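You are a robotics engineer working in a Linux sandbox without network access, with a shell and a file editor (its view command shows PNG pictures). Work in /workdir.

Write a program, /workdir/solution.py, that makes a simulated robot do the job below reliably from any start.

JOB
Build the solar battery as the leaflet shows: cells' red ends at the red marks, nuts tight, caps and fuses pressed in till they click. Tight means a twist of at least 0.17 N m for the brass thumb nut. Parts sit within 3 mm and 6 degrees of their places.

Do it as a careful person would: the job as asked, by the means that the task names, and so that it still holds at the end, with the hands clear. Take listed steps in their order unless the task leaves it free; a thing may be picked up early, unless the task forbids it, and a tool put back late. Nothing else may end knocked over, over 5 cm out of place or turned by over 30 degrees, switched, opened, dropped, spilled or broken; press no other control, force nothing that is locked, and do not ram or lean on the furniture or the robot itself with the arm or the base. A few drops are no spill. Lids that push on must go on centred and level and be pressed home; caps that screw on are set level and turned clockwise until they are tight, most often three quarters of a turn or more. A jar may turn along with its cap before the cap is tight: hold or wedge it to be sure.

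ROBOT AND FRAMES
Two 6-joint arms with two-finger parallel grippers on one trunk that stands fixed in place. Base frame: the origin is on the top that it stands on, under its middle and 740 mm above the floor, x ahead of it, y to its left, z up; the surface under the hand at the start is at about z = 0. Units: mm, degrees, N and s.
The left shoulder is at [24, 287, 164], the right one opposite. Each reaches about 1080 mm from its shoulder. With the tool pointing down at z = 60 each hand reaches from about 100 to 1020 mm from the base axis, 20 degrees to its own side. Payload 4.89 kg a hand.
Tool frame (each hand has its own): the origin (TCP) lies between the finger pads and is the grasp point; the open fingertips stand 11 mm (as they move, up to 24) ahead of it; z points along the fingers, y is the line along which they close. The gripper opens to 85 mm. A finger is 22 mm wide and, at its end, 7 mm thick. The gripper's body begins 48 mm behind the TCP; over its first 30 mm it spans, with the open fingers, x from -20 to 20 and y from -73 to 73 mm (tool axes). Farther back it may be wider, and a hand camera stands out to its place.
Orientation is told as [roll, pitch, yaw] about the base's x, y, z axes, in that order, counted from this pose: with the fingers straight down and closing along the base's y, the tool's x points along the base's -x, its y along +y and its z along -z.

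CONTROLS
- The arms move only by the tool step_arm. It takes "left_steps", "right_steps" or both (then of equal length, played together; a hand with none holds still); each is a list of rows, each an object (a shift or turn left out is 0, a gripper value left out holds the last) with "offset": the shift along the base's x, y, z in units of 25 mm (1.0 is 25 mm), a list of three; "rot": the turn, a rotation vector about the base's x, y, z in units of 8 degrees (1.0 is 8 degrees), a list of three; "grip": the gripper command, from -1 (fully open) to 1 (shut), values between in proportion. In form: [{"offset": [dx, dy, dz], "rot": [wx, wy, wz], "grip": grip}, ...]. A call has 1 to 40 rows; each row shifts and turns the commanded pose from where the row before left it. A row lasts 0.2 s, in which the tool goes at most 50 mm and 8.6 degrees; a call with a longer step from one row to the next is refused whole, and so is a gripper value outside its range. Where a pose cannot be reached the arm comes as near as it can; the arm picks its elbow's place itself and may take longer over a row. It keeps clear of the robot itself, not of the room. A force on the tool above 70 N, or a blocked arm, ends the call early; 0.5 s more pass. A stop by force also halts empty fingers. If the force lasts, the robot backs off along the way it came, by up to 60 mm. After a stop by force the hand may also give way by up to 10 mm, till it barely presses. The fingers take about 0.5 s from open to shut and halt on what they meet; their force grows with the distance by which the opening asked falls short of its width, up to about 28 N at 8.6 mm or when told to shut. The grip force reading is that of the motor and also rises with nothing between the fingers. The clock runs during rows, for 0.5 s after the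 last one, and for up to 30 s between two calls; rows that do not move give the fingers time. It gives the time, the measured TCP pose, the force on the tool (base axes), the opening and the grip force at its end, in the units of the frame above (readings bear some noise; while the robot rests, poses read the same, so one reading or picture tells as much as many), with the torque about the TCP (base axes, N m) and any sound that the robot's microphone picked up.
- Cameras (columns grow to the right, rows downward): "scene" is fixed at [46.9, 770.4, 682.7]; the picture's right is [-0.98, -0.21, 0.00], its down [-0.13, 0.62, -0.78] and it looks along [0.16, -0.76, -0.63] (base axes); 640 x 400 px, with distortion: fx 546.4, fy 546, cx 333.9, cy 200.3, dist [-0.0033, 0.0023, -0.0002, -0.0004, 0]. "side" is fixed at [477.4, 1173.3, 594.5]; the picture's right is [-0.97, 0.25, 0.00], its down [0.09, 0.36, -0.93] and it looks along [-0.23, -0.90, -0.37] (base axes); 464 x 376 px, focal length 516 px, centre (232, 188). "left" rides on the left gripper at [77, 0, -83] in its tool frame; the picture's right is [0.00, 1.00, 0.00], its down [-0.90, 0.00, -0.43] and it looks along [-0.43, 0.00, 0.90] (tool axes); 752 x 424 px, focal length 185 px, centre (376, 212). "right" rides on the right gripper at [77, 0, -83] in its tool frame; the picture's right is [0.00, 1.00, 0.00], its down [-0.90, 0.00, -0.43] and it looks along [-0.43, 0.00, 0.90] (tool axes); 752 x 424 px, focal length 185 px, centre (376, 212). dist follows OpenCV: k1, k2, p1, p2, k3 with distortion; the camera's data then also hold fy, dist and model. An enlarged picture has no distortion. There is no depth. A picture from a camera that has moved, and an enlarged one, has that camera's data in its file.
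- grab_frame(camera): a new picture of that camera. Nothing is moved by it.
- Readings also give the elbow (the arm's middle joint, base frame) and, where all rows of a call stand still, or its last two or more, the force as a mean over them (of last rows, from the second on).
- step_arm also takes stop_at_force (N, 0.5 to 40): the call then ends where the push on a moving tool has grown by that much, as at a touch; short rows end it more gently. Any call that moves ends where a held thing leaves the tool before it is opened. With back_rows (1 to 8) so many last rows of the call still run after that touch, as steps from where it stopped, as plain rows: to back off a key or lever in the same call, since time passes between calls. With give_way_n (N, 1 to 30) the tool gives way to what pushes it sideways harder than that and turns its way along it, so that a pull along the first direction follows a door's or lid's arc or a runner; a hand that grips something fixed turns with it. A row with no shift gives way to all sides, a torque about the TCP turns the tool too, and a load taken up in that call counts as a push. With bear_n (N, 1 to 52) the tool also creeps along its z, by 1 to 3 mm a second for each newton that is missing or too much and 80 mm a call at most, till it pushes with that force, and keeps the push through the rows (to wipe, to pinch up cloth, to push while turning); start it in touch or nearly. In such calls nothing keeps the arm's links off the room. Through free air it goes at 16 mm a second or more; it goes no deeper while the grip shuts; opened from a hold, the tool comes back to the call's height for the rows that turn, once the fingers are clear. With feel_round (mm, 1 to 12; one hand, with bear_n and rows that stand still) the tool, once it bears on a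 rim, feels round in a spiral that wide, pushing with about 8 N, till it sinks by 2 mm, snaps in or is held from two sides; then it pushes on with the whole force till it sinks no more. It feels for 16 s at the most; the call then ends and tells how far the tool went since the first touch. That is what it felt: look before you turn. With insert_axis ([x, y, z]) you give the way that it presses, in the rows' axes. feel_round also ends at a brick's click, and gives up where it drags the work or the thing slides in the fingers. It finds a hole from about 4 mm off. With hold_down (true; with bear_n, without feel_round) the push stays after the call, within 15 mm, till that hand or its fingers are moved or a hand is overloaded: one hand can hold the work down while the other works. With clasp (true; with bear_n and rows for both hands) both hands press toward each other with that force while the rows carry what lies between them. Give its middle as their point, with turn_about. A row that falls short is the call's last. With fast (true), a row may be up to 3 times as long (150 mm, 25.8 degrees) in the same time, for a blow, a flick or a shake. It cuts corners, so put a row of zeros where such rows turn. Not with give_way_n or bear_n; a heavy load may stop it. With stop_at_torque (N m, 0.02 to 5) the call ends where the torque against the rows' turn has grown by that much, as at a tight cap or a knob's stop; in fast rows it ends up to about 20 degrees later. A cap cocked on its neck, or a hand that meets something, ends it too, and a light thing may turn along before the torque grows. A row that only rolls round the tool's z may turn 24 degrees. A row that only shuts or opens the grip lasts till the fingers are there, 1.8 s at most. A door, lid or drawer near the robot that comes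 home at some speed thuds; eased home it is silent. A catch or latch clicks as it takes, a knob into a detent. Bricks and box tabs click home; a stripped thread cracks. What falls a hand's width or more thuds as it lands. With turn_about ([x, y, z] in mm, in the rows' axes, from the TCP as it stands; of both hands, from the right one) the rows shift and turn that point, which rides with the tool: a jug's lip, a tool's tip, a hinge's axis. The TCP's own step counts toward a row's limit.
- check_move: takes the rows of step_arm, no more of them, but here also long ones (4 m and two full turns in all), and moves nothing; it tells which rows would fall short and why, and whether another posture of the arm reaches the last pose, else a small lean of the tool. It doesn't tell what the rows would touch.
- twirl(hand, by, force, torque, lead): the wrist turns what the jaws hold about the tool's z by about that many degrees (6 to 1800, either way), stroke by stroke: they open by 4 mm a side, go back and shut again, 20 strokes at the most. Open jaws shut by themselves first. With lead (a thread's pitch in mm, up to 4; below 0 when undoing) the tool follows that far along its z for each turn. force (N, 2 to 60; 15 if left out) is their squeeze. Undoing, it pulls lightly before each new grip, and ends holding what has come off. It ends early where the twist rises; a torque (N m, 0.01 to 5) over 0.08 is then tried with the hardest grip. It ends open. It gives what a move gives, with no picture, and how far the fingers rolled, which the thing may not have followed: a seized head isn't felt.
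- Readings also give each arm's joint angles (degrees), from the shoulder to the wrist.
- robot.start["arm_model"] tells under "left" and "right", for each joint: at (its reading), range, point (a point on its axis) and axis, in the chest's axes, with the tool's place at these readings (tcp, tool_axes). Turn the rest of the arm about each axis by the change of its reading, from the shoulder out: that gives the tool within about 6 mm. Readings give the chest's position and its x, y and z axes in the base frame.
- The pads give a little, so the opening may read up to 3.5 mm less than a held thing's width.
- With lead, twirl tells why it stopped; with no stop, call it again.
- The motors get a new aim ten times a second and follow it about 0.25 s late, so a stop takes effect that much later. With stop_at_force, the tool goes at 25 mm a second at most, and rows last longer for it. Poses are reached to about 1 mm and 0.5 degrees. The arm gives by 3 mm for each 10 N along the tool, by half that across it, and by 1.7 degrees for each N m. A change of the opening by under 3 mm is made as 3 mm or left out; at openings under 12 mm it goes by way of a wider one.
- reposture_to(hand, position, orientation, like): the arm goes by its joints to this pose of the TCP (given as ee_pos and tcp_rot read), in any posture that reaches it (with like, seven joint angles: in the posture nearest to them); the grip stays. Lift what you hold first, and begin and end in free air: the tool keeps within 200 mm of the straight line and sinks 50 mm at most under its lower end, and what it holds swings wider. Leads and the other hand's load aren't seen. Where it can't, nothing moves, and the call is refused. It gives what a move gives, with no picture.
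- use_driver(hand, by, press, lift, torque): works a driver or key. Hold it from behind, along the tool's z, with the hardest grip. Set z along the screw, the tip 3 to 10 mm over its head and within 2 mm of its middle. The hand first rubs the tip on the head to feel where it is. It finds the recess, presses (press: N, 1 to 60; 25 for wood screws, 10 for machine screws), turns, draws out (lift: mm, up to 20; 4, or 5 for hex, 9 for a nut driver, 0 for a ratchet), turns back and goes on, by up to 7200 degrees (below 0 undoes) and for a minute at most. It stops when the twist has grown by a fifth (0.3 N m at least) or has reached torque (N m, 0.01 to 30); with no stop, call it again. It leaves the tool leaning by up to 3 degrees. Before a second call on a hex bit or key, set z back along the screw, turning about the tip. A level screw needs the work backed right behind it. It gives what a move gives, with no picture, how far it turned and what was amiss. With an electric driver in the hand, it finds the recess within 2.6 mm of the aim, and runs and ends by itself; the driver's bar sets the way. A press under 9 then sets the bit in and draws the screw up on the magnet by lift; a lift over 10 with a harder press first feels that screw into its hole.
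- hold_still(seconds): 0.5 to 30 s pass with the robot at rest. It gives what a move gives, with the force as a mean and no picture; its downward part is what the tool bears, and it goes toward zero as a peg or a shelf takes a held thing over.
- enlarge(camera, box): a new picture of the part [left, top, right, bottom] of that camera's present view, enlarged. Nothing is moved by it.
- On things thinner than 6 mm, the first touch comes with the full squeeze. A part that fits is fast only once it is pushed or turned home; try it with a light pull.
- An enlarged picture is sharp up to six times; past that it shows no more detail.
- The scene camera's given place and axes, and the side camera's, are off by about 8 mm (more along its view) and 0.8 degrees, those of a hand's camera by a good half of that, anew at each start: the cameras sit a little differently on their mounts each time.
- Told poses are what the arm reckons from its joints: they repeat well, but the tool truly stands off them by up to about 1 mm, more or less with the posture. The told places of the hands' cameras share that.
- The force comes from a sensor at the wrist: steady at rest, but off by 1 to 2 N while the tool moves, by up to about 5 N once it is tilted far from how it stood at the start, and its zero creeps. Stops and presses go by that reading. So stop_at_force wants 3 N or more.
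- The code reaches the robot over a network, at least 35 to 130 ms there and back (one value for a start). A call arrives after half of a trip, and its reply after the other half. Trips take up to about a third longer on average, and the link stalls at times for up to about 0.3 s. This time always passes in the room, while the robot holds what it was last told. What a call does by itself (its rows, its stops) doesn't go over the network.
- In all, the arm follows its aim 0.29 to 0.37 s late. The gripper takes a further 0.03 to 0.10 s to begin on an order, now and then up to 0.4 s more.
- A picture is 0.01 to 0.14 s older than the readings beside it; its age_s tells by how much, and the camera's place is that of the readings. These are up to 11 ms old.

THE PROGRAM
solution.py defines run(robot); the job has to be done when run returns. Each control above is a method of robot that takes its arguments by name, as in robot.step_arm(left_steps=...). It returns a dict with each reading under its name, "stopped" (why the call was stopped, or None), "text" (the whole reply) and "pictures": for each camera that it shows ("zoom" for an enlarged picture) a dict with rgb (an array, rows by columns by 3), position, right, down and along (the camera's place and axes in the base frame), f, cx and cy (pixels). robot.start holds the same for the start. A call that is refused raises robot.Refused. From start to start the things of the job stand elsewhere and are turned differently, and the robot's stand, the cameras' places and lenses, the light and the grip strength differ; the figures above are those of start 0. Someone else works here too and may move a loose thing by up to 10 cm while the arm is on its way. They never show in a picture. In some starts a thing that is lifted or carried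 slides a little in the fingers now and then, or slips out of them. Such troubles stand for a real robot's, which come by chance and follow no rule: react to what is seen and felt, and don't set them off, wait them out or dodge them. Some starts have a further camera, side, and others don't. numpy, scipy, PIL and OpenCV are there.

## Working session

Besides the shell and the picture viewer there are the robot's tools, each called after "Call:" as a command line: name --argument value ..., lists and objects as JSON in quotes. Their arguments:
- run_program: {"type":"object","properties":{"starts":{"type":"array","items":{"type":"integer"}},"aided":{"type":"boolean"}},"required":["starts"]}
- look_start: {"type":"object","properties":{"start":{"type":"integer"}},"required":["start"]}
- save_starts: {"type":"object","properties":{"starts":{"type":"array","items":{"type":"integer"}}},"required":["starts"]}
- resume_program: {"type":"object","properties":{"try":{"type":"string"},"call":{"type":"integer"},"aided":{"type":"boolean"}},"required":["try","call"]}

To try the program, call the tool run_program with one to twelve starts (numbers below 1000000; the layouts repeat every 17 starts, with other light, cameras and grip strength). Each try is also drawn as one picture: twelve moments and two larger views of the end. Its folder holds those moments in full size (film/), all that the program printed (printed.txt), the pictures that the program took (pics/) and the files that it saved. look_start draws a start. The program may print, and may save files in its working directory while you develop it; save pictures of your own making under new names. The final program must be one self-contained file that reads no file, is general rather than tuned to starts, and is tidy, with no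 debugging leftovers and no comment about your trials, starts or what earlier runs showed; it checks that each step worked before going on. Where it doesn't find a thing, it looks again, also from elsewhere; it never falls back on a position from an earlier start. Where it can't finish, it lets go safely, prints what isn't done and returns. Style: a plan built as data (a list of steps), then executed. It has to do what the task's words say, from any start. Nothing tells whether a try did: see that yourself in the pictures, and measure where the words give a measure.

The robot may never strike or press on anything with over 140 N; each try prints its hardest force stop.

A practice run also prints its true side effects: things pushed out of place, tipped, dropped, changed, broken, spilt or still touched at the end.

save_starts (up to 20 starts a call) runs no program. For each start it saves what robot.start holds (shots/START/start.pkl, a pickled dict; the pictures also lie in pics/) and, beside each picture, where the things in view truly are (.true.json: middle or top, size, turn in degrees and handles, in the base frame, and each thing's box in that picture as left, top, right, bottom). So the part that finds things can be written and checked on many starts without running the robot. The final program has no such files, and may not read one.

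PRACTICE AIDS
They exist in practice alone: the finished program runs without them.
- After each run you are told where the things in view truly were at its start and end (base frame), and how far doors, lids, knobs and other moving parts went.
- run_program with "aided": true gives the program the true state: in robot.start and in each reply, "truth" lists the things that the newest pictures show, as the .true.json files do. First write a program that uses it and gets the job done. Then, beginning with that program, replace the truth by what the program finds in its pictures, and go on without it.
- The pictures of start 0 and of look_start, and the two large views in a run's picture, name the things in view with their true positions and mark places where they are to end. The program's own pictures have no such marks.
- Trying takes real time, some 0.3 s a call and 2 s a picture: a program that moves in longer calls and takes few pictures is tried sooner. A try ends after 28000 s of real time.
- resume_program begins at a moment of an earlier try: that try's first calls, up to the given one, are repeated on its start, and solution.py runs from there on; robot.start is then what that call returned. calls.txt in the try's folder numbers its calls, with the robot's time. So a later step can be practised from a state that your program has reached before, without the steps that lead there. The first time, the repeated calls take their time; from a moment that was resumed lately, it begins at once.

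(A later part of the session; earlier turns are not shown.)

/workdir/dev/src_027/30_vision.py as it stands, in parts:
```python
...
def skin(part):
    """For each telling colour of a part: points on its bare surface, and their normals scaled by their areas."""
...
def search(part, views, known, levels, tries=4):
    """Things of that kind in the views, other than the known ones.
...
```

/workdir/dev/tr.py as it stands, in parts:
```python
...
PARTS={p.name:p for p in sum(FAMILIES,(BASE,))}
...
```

```bash
cd /workdir/dev; cat tr.py; echo ------; cat trace.py; echo ------; cat t49.py; echo -----; cat dv.py; echo ----; cat t46.py; cat mk.sh
```

```text
"""load traces: R=Run('014_start0'); R.view(i); R.world(i) -> assembly, loose"""
from dv import *
PARTS={p.name:p for p in sum(FAMILIES,(BASE,))}
class FakeRobot: pass
class OffArm(Arm): pose=None; width=85
def off_arm(h,start):
    r=FakeRobot(); r.start=pickle.load(open(f'/workdir/shots/{start%17}/start.pkl','rb')); a=Arm(r,h); p=a.pose; a.__class__=OffArm; a.pose=p; return a
class Run:
    def __init__(s,name):
        s.dir='/workdir/runs/'+name; d=pickle.load(open(s.dir+'/trace.pkl','rb')); s.V,s.E=d['views'],d['events']
        s.files=sorted(glob.glob(s.dir+'/pics/*_zoom.png'),key=lambda f:int(f.split('/')[-1].split('_')[0]))[-len(s.V):]
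        w=s.E[-1][1]; s.arms={}
        for h in('left','right'): a=s.arms[h]=off_arm(h,int(name.split('start')[1].split('_')[0])); a.mount=w['mounts'][h]; a.table_colour=w['colours'][h]
    def view(s,i):
        d=s.V[i]; a=s.arms[d['hand']]; a.pose=d['tool']; a.width=d['width']
        v=View(a,dict(rgb=np.ascontiguousarray(cv2.imread(s.files[i])[...,::-1]),f=d['f'],cx=d['cx'],cy=d['cy'])); v.by=d['by']; return v
    def things(s,w):
        A=([Thing(BASE,w['base'])] if w['base'] is not None else [])+[Thing(PARTS[n],p) for _,n,p in w['mounted']]
        return A,[Thing(PARTS[n],p,q) for n,p,q in w['loose']]
    def before(s,i): return s.things(s.V[i]['world'])
    def after(s,i):
        return s.things(next((w for n,w in s.E if w['nviews']>i),s.E[-1][1]))
def show(R,idx,cols=2,k=1,over=True,out='/workdir/view/m.png',scale=1):
    ims=[]
    for i in idx:
        v=R.view(i); A,L=R.after(i); ims.append(draw(v,A+L if over else [],k))
    mont(ims,cols,out,scale,[f'{i} {R.V[i]["by"]} {R.V[i]["hand"]}' for i in idx])
def off_job(R,w):
    """a Job as it stood in the world w of a trace"""
    r=FakeRobot(); r.start=pickle.load(open(f'/workdir/shots/{int(R.dir.split("start")[-1].split("_")[0])%17}/start.pkl','rb')); j=Job(r)
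    for a in j.arms: a.mount=w['mounts'][a.name]; a.table_colour=w['colours'][a.name]
    A,j.loose=R.things(w); j.base=A[0]; j.mounted={next(s for s in PLAN if s.label==l):t for (l,_,_),t in zip(w['mounted'],A[1:])}
    V=[]
    for i,v in enumerate(R.V):
        if v['by']!='sweep': break
        V.append(R.view(i))
    j.table=Table(V); j.room.sides=w['sides']; j.room.mind(A); return j
if __name__=='__main__':
    a=sys.argv; show(Run(a[1]),[int(i) for i in a[2].split(',')],int(a[3]),1,len(a)<6,scale=float(a[4]) if len(a)>4 else 1)
------


# ================================================================ dev tracer (not part of the final program)
import pickle, time, traceback, os
_T = {'views': [], 'events': [], 'calls': 0, 't0': time.time(), 'job': None}
_log = open('trace.txt', 'w')
def P(*a, out=False):
    line = ' '.join(np.array2string(np.round(x, 1), separator=',', suppress_small=True).replace(' ', '') if isinstance(x, np.ndarray) else f'{x:.2f}' if isinstance(x, (float, np.floating)) else str(x) for x in a)
    _log.write(f"[c{_T['calls']} v{len(_T['views'])}] {line}\n"); _log.flush()
    if out: print(f"[c{_T['calls']}] " + line)
def D(t): return f"{t.part.name}({t.centre[0]:.1f},{t.centre[1]:.1f},{t.centre[2]:.1f} t{t.tilt:.0f} y{np.degrees(np.arctan2(t.pose[1,0],t.pose[0,0])):.0f} q{t.support:.2f})"
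def _world():
    j = _T['job']
    return dict(base=j.base and j.base.pose, mounted=[(s.label, t.part.name, t.pose) for s, t in j.mounted.items()], loose=[(t.part.name, t.pose, t.support) for t in j.loose],
                mounts={a.name: a.mount for a in j.arms}, colours={a.name: a.table_colour for a in j.arms}, shunned={a.name: list(a.shunned) for a in j.arms},
                fixtures=[(t.part.name, [(s.colour, s.centre, s.half) for s in t.part.solids], t.pose) for t in j.table.fixtures] if j.table else [], sides=j.room.sides, span=j.span,
                calls=_T['calls'], nviews=len(_T['views']))
def _dump(): pickle.dump({k: _T[k] for k in ('views', 'events')}, open('trace.pkl', 'wb'))
def _wrap(cls, name, after=None, before=None):
    f = getattr(cls, name)
    def g(self, *a, **k):
        if before: before(self, *a, **k)
        t = time.process_time()
        try: r = f(self, *a, **k)
        except Trouble as e:
            P('  !', name, e); raise
        except Exception:
            if name == 'attempt': P('EXC', traceback.format_exc()[-1200:], out=True)
            raise
        finally:
            if cls is not Arm: _T['events'].append((name, _world()))
        if after: after(self, r, time.process_time() - t, *a, **k)
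        return r
    setattr(cls, name, g)
_view_init = View.__init__
def _vi(self, arm, picture):
    _view_init(self, arm, picture); _T['calls'] += 1
    _T['views'].append(dict(call=_T['calls'], hand=arm.name, tool=self.tool, width=arm.width, f=picture['f'], cx=picture['cx'], cy=picture['cy'], world=_world(), by=traceback.extract_stack()[-3].name,
                            told=inverse(arm.pose) @ camera_frame(picture)))
View.__init__ = _vi
def _called(arm, r, t, control, **k):
    _T['calls'] += 1; r = arm.reply; n = arm.name
    extra = [l.replace('the force on the tool changed by as much as was asked', 'FORCE')[:170] for l in r['text'].split('\n') if not l.startswith(('left_', 'right_', 'chest', 'clock', 'left joints', 'right joints'))]
    opts = {a: b for a, b in k.items() if not a.endswith('steps') and a not in ('insert_axis', 'hand')}
    P('    ', n[0], control[:5], len(k.get(n + '_steps', [])), opts or '', np.array(r[n + '_ee_pos']), np.array(r[n + '_tcp_rot']), 'F', np.array(r[n + '_ft_force']), 'w', r[n + '_gripper_width'], *extra)
_wrap(Arm, 'call', _called)
_wrap(Arm, 'reaches', lambda a, r, t, tools: (_T.update(calls=_T['calls'] + 1), r or P('  refused', a.name, tools[-1][:3, 3], a.robot.check_move(**{a.name + '_steps': a.rows(tools, 4000, 360)})['text'][:200], _T.update(calls=_T['calls'] + 1))))
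_wrap(Job, 'survey', lambda j, r, t: P('survey', f'cpu{t:.0f}', D(j.base), 'back', j.table.back, len(j.table.fixtures), '\n   ' + '\n   '.join(D(x) for x in j.loose)))
_wrap(Job, 'calibrate', lambda j, r, t, a: P('calibrate', a.name, a.calibrated, step_between([v for v in _T['views'] if v['hand'] == a.name][0]['told'], a.mount) * 1, D(j.base)))
_wrap(Job, 'attempt', lambda j, r, t, s: (P('attempt done', r, f'cpu{t:.0f}'), _dump()), lambda j, s: (P('==', s.label), _dump()))
_wrap(Job, 'inspect', lambda j, r, t, th, *a: P('  inspect', D(th), '->', D(r), f'cpu{t:.1f}'))
_wrap(Job, 'choose', lambda j, r, t, s, th: P('  choose None') if r is None else P('  choose', r.arm.name, 'cost', r.cost, 'staged' * r.staged, 'lean', float(leans(th.pose @ r.grip)), float(leans(r.target @ r.grip)), 'open', r.opening, 'to', r.target[:3, 3], f'cpu{t:.1f}'))
_wrap(Job, 'pick', lambda j, r, t, th, c: P('  picked', D(th), 'w', c.arm.width))
def _pre_line(j, s, th, c): _T['grip'], _T['base'] = c.grip, j.base.pose
_wrap(Job, 'line_up', lambda j, r, t, s, th, c: P('  line_up base', step_between(_T['base'], j.base.pose), j.base.support, 'inhand', step_between(inverse(_T['grip']), inverse(c.grip)), th.support, 'tool', r[:3, 3]), _pre_line)
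_wrap(Job, 'check', lambda j, r, t, s, th, a=None: P('  check', r, th.support, 'base', step_between(_T['base'], j.base.pose), j.base.support), lambda j, *a: _T.update(base=j.base.pose))
_wrap(Job, 'drag', lambda j, r, t, th: P('  drag', r, D(th), f'cpu{t:.1f}'))
_wrap(Job, 'seek', lambda j, r, t, s, th: P('  seek done', len(j.loose)), lambda j, s, th: P('  seek', D(th)))
_rng = None
_carry_to, _move = Job.carry_to, Arm.follow
def _ct(j, target):
    global _rng
    if 'DEV_DROP' in globals() and not _T.get('recovering'):
        _rng = _rng or np.random.default_rng(int(abs(j.base.pose[0, 3]) * 1e4))
        key = (len(j.mounted), 'n')
        if _T.get(key, 0) < 2 and _rng.random() < DEV_DROP: _T['drop'] = True; _T[key] = _T.get(key, 0) + 1
    try: return _carry_to(j, target)
    finally: _T['drop'] = False
def _mv(arm, tools, pace=45, **k):
    if _T.get('drop') and pace == 30 and _T['job'].held and _T['job'].held[1].arm is arm:
        _T['drop'] = False
        rows = arm.rows(tools, 30, 8.2); left = np.cumsum([25 * norm(np.array(r['offset'])) for r in rows][::-1])[::-1]
        at = left[0] * _rng.random() if _rng.random() < 0.7 else min(left[0], 170) * _rng.random()
        cut = int(np.clip((left > at).sum(), 1, len(rows) - 1)); rows = rows[:cut + 2]
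        rows[cut - 1]['grip'] = grip_command(arm.width + 12)
        P('  INJECT', at, left[0])
        for i in range(0, len(rows), 40): arm.step(rows[i:i + 40], stop_at_force=30)
        arm.aim, arm.landings = arm.pose, 1
        arm.grip(0)
        raise Trouble('what was held has slipped out')
    return _move(arm, tools, pace, **k)
Job.carry_to, Arm.follow = _ct, _mv
_recover, _install = Job.put_back, Job.install
def _rec(j):
    _T['recovering'] = True
    try: return _recover(j)
    finally: _T['recovering'] = False
def _ins(j, s):
    r = _install(j, s)
    if not r and 'DEV_DROP' in globals(): P('FAILED', s.label, out=True); j.put_back(); return s.part is not CELL
    return r
Job.put_back, Job.install = _rec, _ins
_run, _init = run, Job.__init__
def _ji(self, robot): _T['job'] = self; _init(self, robot)
Job.__init__ = _ji
def run(robot):
    if 'DEV_STEPS' in globals(): PLAN[:] = [PLAN[i] for i in DEV_STEPS]
    try: _run(robot)
    except BaseException:
        P(traceback.format_exc()[-1500:], out=True)
    finally:
        _dump(); import resource
        P('real', round(time.time() - _T['t0']), 'cpu', round(time.process_time()), 'MB', resource.getrusage(resource.RUSAGE_SELF).ru_maxrss // 1024, 'robot', max(a.reply['clock'] for a in _T['job'].arms), out=True)
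------
"""list first looks after each seek / failing inspects: run, view index, what the program made of it"""
import re,glob,sys
for d in sorted(sum([glob.glob('/workdir/runs/'+g) for g in sys.argv[1:]],[])):
    L=[l for l in open(d+'/trace.txt') if re.search(r'seek |inspect',l)]
    for i,l in enumerate(L):
        m=re.match(r'\[c\d+ v(\d+)\]   seek (?!done)(.*)',l)
        if m and i+1<len(L):
            n=L[i+1]; q=re.search(r'-> .*\((.*?) t(\d+) .* q([\d.]+)\)',n)
            if not q or float(q[3])<0.7 or (8<int(q[2])%90<82) or float(q[1].split(',')[2])>60: print(d.split('/')[-1],m[1],m[2][:45],'=>',n.strip().split('] ')[0][1:],n.strip().split('->')[-1][-62:])
-----
"""offline helpers: load logs as Views, overlays"""
import pickle,sys,glob,time,numpy as np,cv2
sys.path.insert(0,'/workdir/dev')
from mont import mont,gam
for f in sorted(glob.glob('/workdir/dev/src/*.py')): exec(compile(open(f).read(),f,'exec'))
class FakeArm: pass
def load(path):
    L=pickle.load(open(path,'rb')); arms={}; V=[]
    for z in L:
        h=z['hand']; r=z['read']; T=pose(r[h+'_ee_pos'],Rotation.from_euler('xyz',r[h+'_tcp_rot'],degrees=True).as_matrix())@TOOL_DOWN
        if h not in arms: a=arms[h]=FakeArm(); a.name=h; a.mount=inverse(T)@camera_frame(z); a.table_colour=np.float32([90,95,90])
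        a=arms[h]; a.pose=T; a.width=r[h+'_gripper_width']; v=View(a,z); v.tag=z.get('tag'); v.truth=z.get('truth') or []; V.append(v)
    for h,a in arms.items(): a.table_colour=table_colour([v.rgb for v in V if v.arm is a])
    return V,arms
def draw(v,things,k=1,crop=None,others=None,group=False):
    im=gam(v.rgb); pts=[]
    for t in ([things] if group else [[t] for t in things]):
        o=Outline(v,t,[x for x in (others or things) if x not in t])
        if len(o.points): pts+=[(u,w) for u,w in zip(v.project(apply(t[0].pose,o.points)),o.weights)]
    off=np.zeros(2)
    if crop is not None:
        c,r=crop; c=np.clip(v.project(c).astype(int),r,v.size-r); off=c-r; im=im[c[1]-r:c[1]+r,c[0]-r:c[0]+r]
    im=np.ascontiguousarray(cv2.resize(im,None,fx=k,fy=k,interpolation=cv2.INTER_CUBIC))
    for u,w in pts:
        u=(u-off+.5)*k-.5
        if abs(u).max()<3000: cv2.circle(im,(int(u[0]*16),int(u[1]*16)),14,(0,255,0) if w==1 else (255,255,0),-1,cv2.LINE_AA,4)
    return im
NAMES={'battery base':BASE,'blue battery cell':CELL,'red busbar':RED_BUSBAR,'orange busbar':ORANGE_BUSBAR,'black busbar':BLACK_BUSBAR,'white clamp bar':BAR,'clear terminal guard':GUARD,'brass thumb nut':NUT,'red post cap':RED_CAP,'black post cap':BLACK_CAP,'green fuse':GREEN_FUSE,'yellow fuse':YELLOW_FUSE}
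def truth_things(items):
    d={(t['name'],tuple(np.round(np.array(t['centre'])/8))):t for t in items if t['name'] in NAMES}
    return [Thing(NAMES[t['name']],shift(*t['centre'])@turn(Z,t['yaw'])@shift(*-NAMES[t['name']].centre)) for t in d.values()]
D=lambda t:f"{t.part.name}({t.centre[0]:.1f},{t.centre[1]:.1f},{t.centre[2]:.1f} t{t.tilt:.0f} y{np.degrees(np.arctan2(t.pose[1,0],t.pose[0,0])):.0f} q{t.support:.2f} w{t.weight:.0f})"
def drawq(v,group,others,k=1,reach=1):
    """edge points coloured by how well they are borne out (green good, red bad), with the found edge"""
    im=np.ascontiguousarray(cv2.resize(gam(v.rgb),None,fx=k,fy=k,interpolation=cv2.INTER_CUBIC)); o=Outline(v,group,others)
    if len(o.points):
        o.measure(group[0].pose,reach); m,p,_=o.misses(group[0].pose); near=np.exp(-0.5*(m/np.hypot(0.6,0.8/v.scale(p)))**2)
        for u,f,w,a,b,c in zip(v.project(p),o.found,o.weights,near,o.strength,o.agreement):
            col=(0,255,0) if a*b*(.3+.7*c)>.6 else (255,0,0) if b<.6 else (0,0,255) if a<.7 else (0,255,255)
            u,f=(u+.5)*k-.5,(f+.5)*k-.5; cv2.line(im,tuple(np.int32(u*16)),tuple(np.int32(f*16)),col,1,cv2.LINE_AA,4); cv2.circle(im,tuple(np.int32(u*16)),30 if w==1 else 14,col,-1,cv2.LINE_AA,4)
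    return im
----
from tr import *
R=Run(sys.argv[1]); ims=[]
for i in map(int,sys.argv[3:]):
    v=R.view(i); A,L=R.after(i); A0,L0=R.before(i); ims.append(draw(v,A+L,1)); 
mont(ims,int(sys.argv[2]),'/workdir/view/m.png',1,sys.argv[3:])
#!/bin/sh
# mk.sh [steps] [drop probability]: dev build with tracer
cd /workdir; cat dev/src/*.py dev/trace.py > solution.py; [ -n "$1" ] && echo "DEV_STEPS=$1" >> solution.py; [ -n "$2" ] && echo "DEV_DROP=$2" >> solution.py; python3 -m py_compile solution.py
```

```bash
cd /workdir/dev; python3 t49.py '02[2-7]_*'; ls /workdir; ls /workdir/runs 2>/dev/null | tail -5
```

```text
025_start10 33 cell(404.2,15.2,168.0 t0 y131 q0.89) => c135 v37 [c135 v37]   ! inspect the cell is not where it was
025_start10 52 cell(376.7,-29.4,168.6 t0 y102 q0.89) => c213 v58 [c213 v58]   ! inspect the cell is not where it was
025_start11 63 cell(412.3,35.5,168.9 t0 y-90 q0.88) => c218 v65  cell(441.9,92.7,46.4 t0 y-90 q0.65) cpu0.9
025_start11 80 cell(390.1,-114.4,168.7 t0 y-90 q0.86) => c307 v86 [c307 v86]   ! inspect the cell is not where it was
025_start13 27 cell(273.2,-64.6,168.5 t0 y-12 q0.88) => c113 v33 [c113 v33]   ! inspect the cell is not where it was
025_start13 70 cell(478.0,313.0,158.7 t118 y68 q0.87) => c276 v72  cell(490.0,252.6,26.4 t90 y-175 q0.69) cpu4.4
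025_start13 103 red busbar(245.3,-78.4,129.3 t0 y-5 q0.80) => c506 v107 [c506 v107]   ! inspect the red busbar is not where it was
025_start13 152 red busbar(328.0,457.2,132.9 t90 y42 q0.83) => c706 v156 [c706 v156]   ! inspect the red busbar is not where it was
025_start13 254 red cap(309.1,-198.7,139.8 t0 y-3 q0.97) => c1122 v258 [c1122 v258]   ! inspect the red cap is not where it was
025_start13 298 black cap(418.8,-67.9,139.3 t0 y-9 q0.99) => c1327 v304 [c1327 v304]   ! inspect the black cap is not where it was
025_start13 470 yellow fuse(422.6,-163.9,169.4 t1 y12 q0.88) => c1926 v472  yellow fuse(383.2,-185.5,15.0 t0 y14 q0.63) cpu2.4
025_start13 480 yellow fuse(395.8,-136.8,169.2 t2 y-4 q0.84) => c1996 v486 [c1996 v486]   ! inspect the yellow fuse is not where it was
025_start16 33 cell(327.8,-49.9,169.2 t0 y-88 q0.81) => c150 v41  cell(347.0,-29.9,81.0 t0 y-73 q0.82) cpu6.3
025_start16 50 cell(325.3,1.9,169.2 t0 y92 q0.85) => c210 v54  cell(351.1,-5.5,79.8 t21 y101 q0.81) cpu5.1
025_start16 57 cell(338.3,1.5,174.3 t11 y96 q0.83) => c240 v61  cell(345.0,15.9,81.4 t0 y86 q0.76) cpu2.3
025_start16 70 clamp bar(340.2,-73.3,127.7 t0 y85 q0.91) => c302 v74 [c302 v74]   ! inspect the clamp bar is not where it was
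025_start16 144 orange busbar(322.3,-37.8,129.0 t0 y-79 q0.87 => c623 v146  orange busbar(335.4,-9.0,90.1 t0 y105 q0.77) cpu2.0
025_start16 149 orange busbar(295.6,-78.1,128.4 t0 y93 q0.58) => c657 v153  orange busbar(326.3,-71.8,93.7 t90 y-99 q0.57) cpu1.6
025_start16 188 orange busbar(359.9,-22.9,128.3 t0 y91 q0.89) => c835 v192  orange busbar(318.5,-27.4,86.1 t164 y-79 q0.64) cpu3.0
025_start16 215 thumb nut(363.5,-100.8,133.0 t0 y-103 q0.83) => c980 v221 [c980 v221]   ! inspect the thumb nut is not where it was
025_start16 257 black cap(342.4,-6.3,139.6 t0 y55 q0.62) => c1173 v263 [c1173 v263]   ! inspect the black cap is not where it was
025_start2 49 cell(390.0,-74.2,168.5 t0 y0 q0.84) => c215 v55 [c215 v55]   ! inspect the cell is not where it was
025_start2 86 clamp bar(338.0,-74.2,128.9 t0 y-0 q0.88) => c377 v90  clamp bar(340.7,-84.7,90.9 t0 y0 q0.50) cpu1.4
025_start2 195 red cap(234.0,-108.4,139.3 t0 y105 q0.48) => c839 v199  red cap(233.9,-107.6,101.0 t1 y105 q0.69) cpu0.3
025_start2 206 black cap(433.6,-162.0,139.4 t0 y-71 q0.65) => c894 v212  black cap(464.8,-191.4,8.0 t90 y-154 q0.62) cpu3.6
025_start2 244 yellow fuse(160.7,54.7,135.6 t90 y-16 q0.65) => c1129 v246  yellow fuse(179.5,17.8,21.4 t164 y24 q0.64) cpu2.9
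025_start3 27 cell(405.5,-37.7,168.9 t0 y158 q0.87) => c115 v33 [c115 v33]   ! inspect the cell is not where it was
025_start3 48 cell(421.5,-2.2,179.9 t0 y173 q0.87) => c189 v52 [c189 v52]   ! inspect the cell is not where it was
025_start3 70 cell(421.7,7.2,174.9 t0 y-175 q0.87) => c281 v74 [c281 v74]   ! inspect the cell is not where it was
025_start3 102 cell(504.4,360.8,218.5 t46 y-91 q0.74) => c416 v104  cell(539.6,319.1,52.1 t9 y-66 q0.72) cpu2.1
025_start3 173 orange busbar(356.4,-72.5,127.9 t0 y-27 q0.90 => c762 v181  orange busbar(379.1,-25.6,93.1 t15 y153 q0.84) cpu7.6
025_start3 291 green fuse(429.0,-111.5,164.3 t0 y154 q0.73) => c1316 v297 [c1316 v297]   ! inspect the green fuse is not where it was
025_start3 326 yellow fuse(393.7,-116.6,135.6 t88 y156 q0.70 => c1468 v330 [c1468 v330]   ! inspect the yellow fuse is not where it was
025_start3 379 guard(348.5,-31.0,164.5 t0 y-27 q0.84) => c1684 v385 [c1684 v385]   ! inspect the guard is not where it was
025_start4 27 cell(438.9,-59.3,168.7 t0 y103 q0.86) => c107 v31 [c107 v31]   ! inspect the cell is not where it was
025_start4 46 cell(425.7,-90.4,168.0 t0 y87 q0.87) => c176 v50  cell(501.0,-96.3,38.9 t83 y50 q0.59) cpu3.0
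025_start6 71 cell(119.5,119.9,173.7 t90 y90 q0.76) => c331 v75 [c331 v75]   ! inspect the cell is not where it was
025_start6 95 cell(120.3,80.4,168.7 t0 y-60 q0.75) => c435 v99 [c435 v99]   ! inspect the cell is not where it was
025_start6 126 clamp bar(364.1,-218.4,128.9 t0 y12 q0.91) => c575 v128  clamp bar(367.8,-270.8,30.9 t10 y5 q0.95) cpu1.4
025_start6 142 red busbar(359.2,-6.1,128.6 t0 y-152 q0.75) => c677 v150  red busbar(277.1,0.6,13.0 t7 y37 q0.61) cpu11.1
025_start6 360 yellow fuse(191.7,-91.1,163.2 t0 y28 q0.79) => c1555 v366 [c1555 v366]   ! inspect the yellow fuse is not where it was
025_start6 407 guard(258.0,42.3,165.7 t0 y27 q0.87) => c1704 v411 [c1704 v411]   ! inspect the guard is not where it was
025_start7 32 cell(394.1,255.7,168.8 t0 y89 q0.82) => c139 v38 [c139 v38]   ! inspect the cell is not where it was
025_start8 33 cell(342.4,-84.7,168.2 t0 y-8 q0.85) => c134 v37  cell(335.7,-43.5,80.5 t0 y-16 q0.72) cpu2.5
025_start8 63 red busbar(313.8,215.6,128.5 t1 y55 q0.89) => c259 v65  red busbar(313.0,216.0,11.0 t0 y59 q0.59) cpu4.0
025_start8 68 red busbar(423.7,-34.9,128.6 t0 y-2 q0.88) => c288 v72 [c288 v72]   ! inspect the red busbar is not where it was
025_start8 99 red busbar(120.9,45.3,139.8 t90 y93 q0.82) => c424 v103 [c424 v103]   ! inspect the red busbar is not where it was
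025_start8 149 orange busbar(322.9,131.3,127.8 t0 y-4 q0.89) => c658 v155  orange busbar(303.0,186.8,11.2 t0 y-3 q0.58) cpu3.1
025_start8 193 green fuse(445.8,-136.0,147.0 t0 y171 q0.96) => c868 v197  green fuse(459.5,-153.0,88.5 t90 y162 q0.75) cpu3.1
025_start8 201 green fuse(445.8,-136.1,169.1 t0 y-9 q0.74) => c907 v205  green fuse(448.5,-123.8,92.0 t58 y171 q0.64) cpu1.7
025_start8 214 yellow fuse(329.0,-75.2,147.2 t0 y20 q0.80) => c976 v218 [c976 v218]   ! inspect the yellow fuse is not where it was
025_start8 275 guard(380.5,39.8,165.7 t0 y-8 q0.93) => c1195 v279 [c1195 v279]   ! inspect the guard is not where it was
025_start9 27 cell(413.3,-51.4,169.4 t0 y177 q0.87) => c123 v35  cell(388.6,92.2,23.5 t80 y-91 q0.73) cpu12.6
026_start135 94 guard(271.8,-311.1,162.5 t1 y28 q0.79) => c443 v98 [c443 v98]   ! inspect the guard is not where it was
027_start148 39 cell(389.8,-111.8,99.9 t0 y-90 q0.86) => c169 v45 [c169 v45]   ! inspect the cell is not where it was
027_start155 107 thumb nut(317.2,250.8,41.2 t22 y-149 q0.81) => c516 v111 [c516 v111]   ! inspect the thumb nut is not where it was
__pycache__
dev
pics
runs
shots
solution.py
start0
view
027_start155
027_start156
027_start157
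027_start158
027_start159
```

```bash
cd /workdir; cat dev/src/20_arm.py
```

```text
# ---------------------------------------------------------------- arms

LINK_BALLS = ((3, 72), (3, 70), (8, 70), (2, 62), (7, 52), (3, 55), (2, 55), (3, 50))
HAND_BALLS = np.array([(0, 0, -90, 50), (0, 0, 0, 25), (0, 50, -50, 30), (0, -50, -50, 30), (80, 0, -96, 30)])
BALL_RADII = np.r_[[radius for count, radius in LINK_BALLS for _ in range(count)], HAND_BALLS[:, 3]]
NO_LOAD, LOAD_MARGIN = np.zeros((0, 3)), 22
TRUNK, LIMB, OUTER, WRIST, HAND = slice(0, 14), slice(8, None), slice(18, None), slice(22, 31), slice(27, None)


def gaps(balls, others):
    """The least distance between two sets of balls, for each pose."""
    mine, theirs = balls[..., :3], others[..., :3]
    apart = np.sqrt(abs(np.sum(mine ** 2, -1)[..., None] + np.sum(theirs ** 2, -1)[..., None, :]
                        - 2 * mine @ np.swapaxes(theirs, -1, -2)))
    return (apart - balls[..., None, 3] - others[..., None, :, 3]).min((-1, -2))


class Arm:
    """One arm: its kinematics in the elbow-up posture, its readings and its moves."""

    def __init__(self, robot, name):
        self.robot, self.name = robot, name
        self.side = 1 if name == "left" else -1
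        model, chest = robot.start["arm_model"][name], np.array(robot.start["chest position"])
        joints, across = np.array(model["point"]) + chest, np.array(model["axis"][1])
        flat = joints - np.outer((joints - joints[0]) @ across, across)
        self.root = joints[0]
        self.shoulder_offset = abs((joints[1] - joints[0]) @ across)
        self.wrist_offset = abs((joints[6] - joints[0]) @ across)
        self.upper_arm, self.forearm = norm(flat[3] - flat[1]), norm(flat[4] - flat[3])
        self.wrist_link = abs((joints[6] - joints[5]) @ model["axis"][5])
        self.tool_length = abs((model["tcp"] + chest - joints[5]) @ model["axis"][6])
        self.reply, self.clicked, self.calibrated = robot.start, False, False
        self.table_colour, self.shunned, self.most_swing = None, [], 160
        self.aim, self.landings, self.load = self.pose, 1, NO_LOAD
        self.mount = inverse(self.pose) @ camera_frame(robot.start["pictures"][name])
        self.focal = robot.start["pictures"][name]["f"]
        self.picture_size = np.array(robot.start["pictures"][name]["rgb"].shape[1::-1])

    def reading(self, key):
        return self.reply[f"{self.name}_{key}"]

    @property
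    def pose(self):
        rotation = Rotation.from_euler("xyz", self.reading("tcp_rot"), degrees=True).as_matrix()
        return pose(self.reading("ee_pos"), rotation) @ TOOL_DOWN

    @property
    def width(self):
        return self.reading("gripper_width")

    def is_at(self, tool):
        return norm(step_between(self.aim, tool)) < 5

    def posture(self, tools):
        """For tool poses (n, 4, 4): the angles (swing, pitch, lean, roll), the links' corners and what is in reach."""
        along = tools[:, :3, 2]
        wrist = tools[:, :3, 3] - self.tool_length * along
        out = wrist - self.root
        radius = norm(out[:, :2])
        swing = np.arctan2(out[:, 1], out[:, 0]) + self.side * np.arcsin(np.minimum(self.wrist_offset / radius, 1))
        ahead = np.c_[np.cos(swing), np.sin(swing), 0 * swing]
        across = np.cross(Z, ahead)
        link = unit(np.cross(along, across))
        pitch = np.arctan2(link[:, 2], np.sum(link * ahead, 1))
        lean = np.arcsin(np.clip(np.sum(along * across, 1), -1, 1))
        back = -tools[:, :3, 0]
        roll = np.arctan2(np.sum(back * np.cross(link, along), 1), np.sum(back * link, 1))
        knuckle = wrist - self.wrist_link * link
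        reach, rise = np.sum((knuckle - self.root) * ahead, 1), knuckle[:, 2] - self.root[2]
        span = np.hypot(reach, rise)
        spread = (self.upper_arm ** 2 + span ** 2 - self.forearm ** 2) / (2 * self.upper_arm * span)
        slope = np.arctan2(rise, reach) + np.arccos(np.clip(spread, -1, 1))
        elbow = self.root + self.upper_arm * (np.cos(slope)[:, None] * ahead + np.sin(slope)[:, None] * Z)
        offset = -self.side * across
        corners = np.stack([self.root * [1, 1, 0] + 0 * wrist, self.root + 0 * wrist,
                            self.root + self.shoulder_offset * offset, elbow + self.shoulder_offset * offset, elbow,
                            knuckle - self.wrist_offset * offset, knuckle, wrist,
                            wrist + (self.tool_length - 110) * along], 1)
        angles = np.degrees(np.c_[swing, pitch, lean, roll])
        in_reach = ((radius > self.wrist_offset + 25) & (span > 155) & (span < self.upper_arm + self.forearm - 12)
                    & (abs(angles) < [160, 80, 70, 166]).all(1) & (self.side * angles[:, 0] < self.most_swing))
        return angles, corners, in_reach

    def balls(self, tools):
        """For each tool pose, balls (middle and radius) that fill the arm and the hand and outline its load."""
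        corners = self.posture(tools)[1]
        links = [corners[:, link] + share * (corners[:, link + 1] - corners[:, link])
                 for link, (count, _) in enumerate(LINK_BALLS) for share in np.arange(1, count + 1) / count]
        middles = np.hstack([np.stack(links, 1), apply_each(tools, np.vstack([HAND_BALLS[:, :3], self.load]))])
        return np.dstack([middles, np.tile(np.r_[BALL_RADII, [LOAD_MARGIN] * len(self.load)], (len(tools), 1))])

    def path(self, start, end, count=12):
        """Tool poses from start to end that swing round the arm's axis and keep the wrist within its range."""
        angles = self.posture(np.array([start, end]))[0]
        places = [apply(turn(Z, -swing), tool[:3, 3] - self.root) for tool, swing in zip((start, end), angles[:, 0])]
        tools = []
        for share in np.linspace(0, 1, count + 1)[1:]:
            swing, pitch, lean, roll = angles[0] + share * (angles[1] - angles[0])
            place = places[0] + share * (places[1] - places[0])
            tools.append(shift(*self.root) @ turn(Z, swing) @ shift(*place)
                         @ turn(Y, -pitch) @ turn(X, lean) @ turn(Z, roll) @ TOOL_DOWN)
        return tools

    def rows(self, tools, pace, twist):
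        rows, last = [], self.aim
        for tool in tools:
            step = step_between(last, tool)
            count = max(1, int(np.ceil(max(norm(step[:3]) / pace, norm(step[3:]) / twist))))
            rows += [{"offset": list(step[:3] / count / 25), "rot": list(step[3:] / count / 8)} for _ in range(count)]
            last = tool
        return rows

    def call(self, control, **arguments):
        try:
            self.reply = getattr(self.robot, control)(**arguments)
        except self.robot.Refused as refusal:
            raise Trouble(str(refusal)) from refusal
        self.clicked |= any(sound in str(self.reply.get("heard")) for sound in ("snap", "click"))

    def step(self, rows, **options):
        self.call("step_arm", **{f"{self.name}_steps": rows}, **options)

    def reaches(self, tools):
        """Asks the robot whether the arm can go through the poses."""
        return "fall short" not in self.robot.check_move(**{f"{self.name}_steps": self.rows(tools, 4000, 360)})["text"]

    def follow(self, tools, pace=45, opening=None, **options):
        """Moves through the poses, pace mm to a row; tells whether the last one was reached without a stop."""
        rows = self.rows(tools, pace, 8.2)
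        if opening is not None:
            rows[0]["grip"] = grip_command(opening)
        for first in range(0, len(rows), 40):
            self.step(rows[first:first + 40], **options)
            if self.reply["stopped"] or "out of reach" in self.reply["text"]:
                self.aim, self.landings = self.pose, 1
                if "left the tool" in self.reply["text"]:
                    raise Trouble("what was held has slipped out")
                return False
        miss = step_between(tools[-1], self.pose)
        self.landings = self.landings + 1 if norm(miss[:3]) < 1.5 else 1
        self.aim = moved(tools[-1], miss / min(self.landings, 4))
        return True

    def move(self, tools, **options):
        if not self.follow(tools, **options):
            raise Trouble(f"the {self.name} hand was stopped on its way")

    def lower(self, tool, force, pace=3):
        """Goes gently to a pose; tells whether it met something before."""
        return not self.follow([tool], pace, stop_at_force=force)

    def bear(self, force, seconds, slide=0 * X, **options):
        """Pushes straight down with that force, shifting by slide meanwhile."""
        count = min(round(5 * seconds), 40)
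        self.step([{"offset": list(slide / count / 25)}] * count, bear_n=force, insert_axis=[0, 0, -1], **options)
        self.aim, self.landings = shift(z=-0.45 * max(self.reading("ft_force")[2], 0)) @ self.pose, 0

    def twirl(self, torque, lead):
        """Turns what is between the jaws clockwise for a while; tells whether that torque was reached."""
        self.call("twirl", hand=self.name, by=1080, force=25, torque=torque, lead=lead)
        self.aim, self.landings = self.pose, 0
        if self.reply["stopped"] and "torque" not in self.reply["stopped"]:
            raise Trouble(self.reply["stopped"])
        return bool(self.reply["stopped"])

    def grip(self, opening):
        self.step([{"grip": grip_command(opening)}])

    def viewpoint(self, target, height, yaw, ahead, aside, tilt=0):
        """The tool pose from which the camera, that high above the target, has it at these bearings."""
        tool = turn(Z, yaw) @ turn(Y, tilt) @ TOOL_DOWN
        ray = apply(tool, (-np.tan(np.radians(ahead)), np.tan(np.radians(aside)), 1))
        return shift(*target + ray * height / ray[2] - apply(tool, self.mount[:3, 3])) @ tool

    def picture(self, points, margin=12):
        """A picture enlarged so far that it just shows the points."""
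        local = apply(inverse(self.pose @ self.mount), points)
        pixels = self.picture_size / 2 + self.focal * local[:, :2] / np.maximum(local[:, 2:], 10)
        low, high = np.clip([pixels.min(0), pixels.max(0)], 0, self.picture_size)
        needed = high - low + 2 * margin * self.focal / np.median(local[:, 2])
        half = self.picture_size / 2 * np.clip(max(needed / self.picture_size), 1 / 6, 0.99)
        middle = np.clip((low + high) / 2, half, self.picture_size - half)
        reply = self.robot.enlarge(camera=self.name, box=[round(each) for each in np.r_[middle - half, middle + half]])
        return View(self, reply["pictures"]["zoom"])


def grip_command(opening):
    return float(np.clip(1 - 2 * opening / 85, -1, 1))
```

```bash
cd /workdir/dev
cat > cases.py <<'E'
"""seek cases from traces: (run, first view, end view, part, pose at loss)"""
from tr import *
import re
def cases(globs):
    out=[]
    for d in sorted(sum([glob.glob('/workdir/runs/'+g) for g in globs],[])):
        L=open(d+'/trace.txt').read().split('\n'); cur=None
        for l in L:
            m=re.match(r'\[c\d+ v(\d+)\]   seek (?!done)(.*?)\((.*?) t',l)
            if m: cur=[d.split('/')[-1],int(m[1]),None,m[2],np.array(eval(m[3])),None]
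            q=re.search(r'inspect .*-> .*\((.*?) t(\d+) y(-?\d+) q([\d.]+)\)',l)
            if q and cur: cur[5]=(np.array(eval(q[1])),int(q[2]),float(q[4]))
            m=re.match(r'\[c\d+ v(\d+)\]   seek done',l)
            if m and cur: cur[2]=int(m[1]); out.append(cur); cur=None
    return out
if __name__=='__main__':
    C=cases(sys.argv[1:]); print(len(C), sum(c[5] is None for c in C))
    for p in PARTS.values(): print(p.name,{c:len(v[0]) for c,v in skin(p).items()},round(p.radius))
E
python3 cases.py '02[4-7]_*'
```

```text
116 32
base {'red': 350, 'brass': 192, 'black': 189} 156
guard {'black': 366} 152
clamp bar {'white': 404} 113
cell {'blue': 128, 'red': 40, 'black': 40} 69
red busbar {'red': 150, 'copper': 234} 36
orange busbar {'orange': 150, 'copper': 234} 36
black busbar {'black': 150, 'copper': 234} 36
thumb nut {'brass': 153} 15
red cap {'red': 141} 13
black cap {'black': 141} 13
green fuse {'green': 136} 22
yellow fuse {'yellow': 136} 22
```

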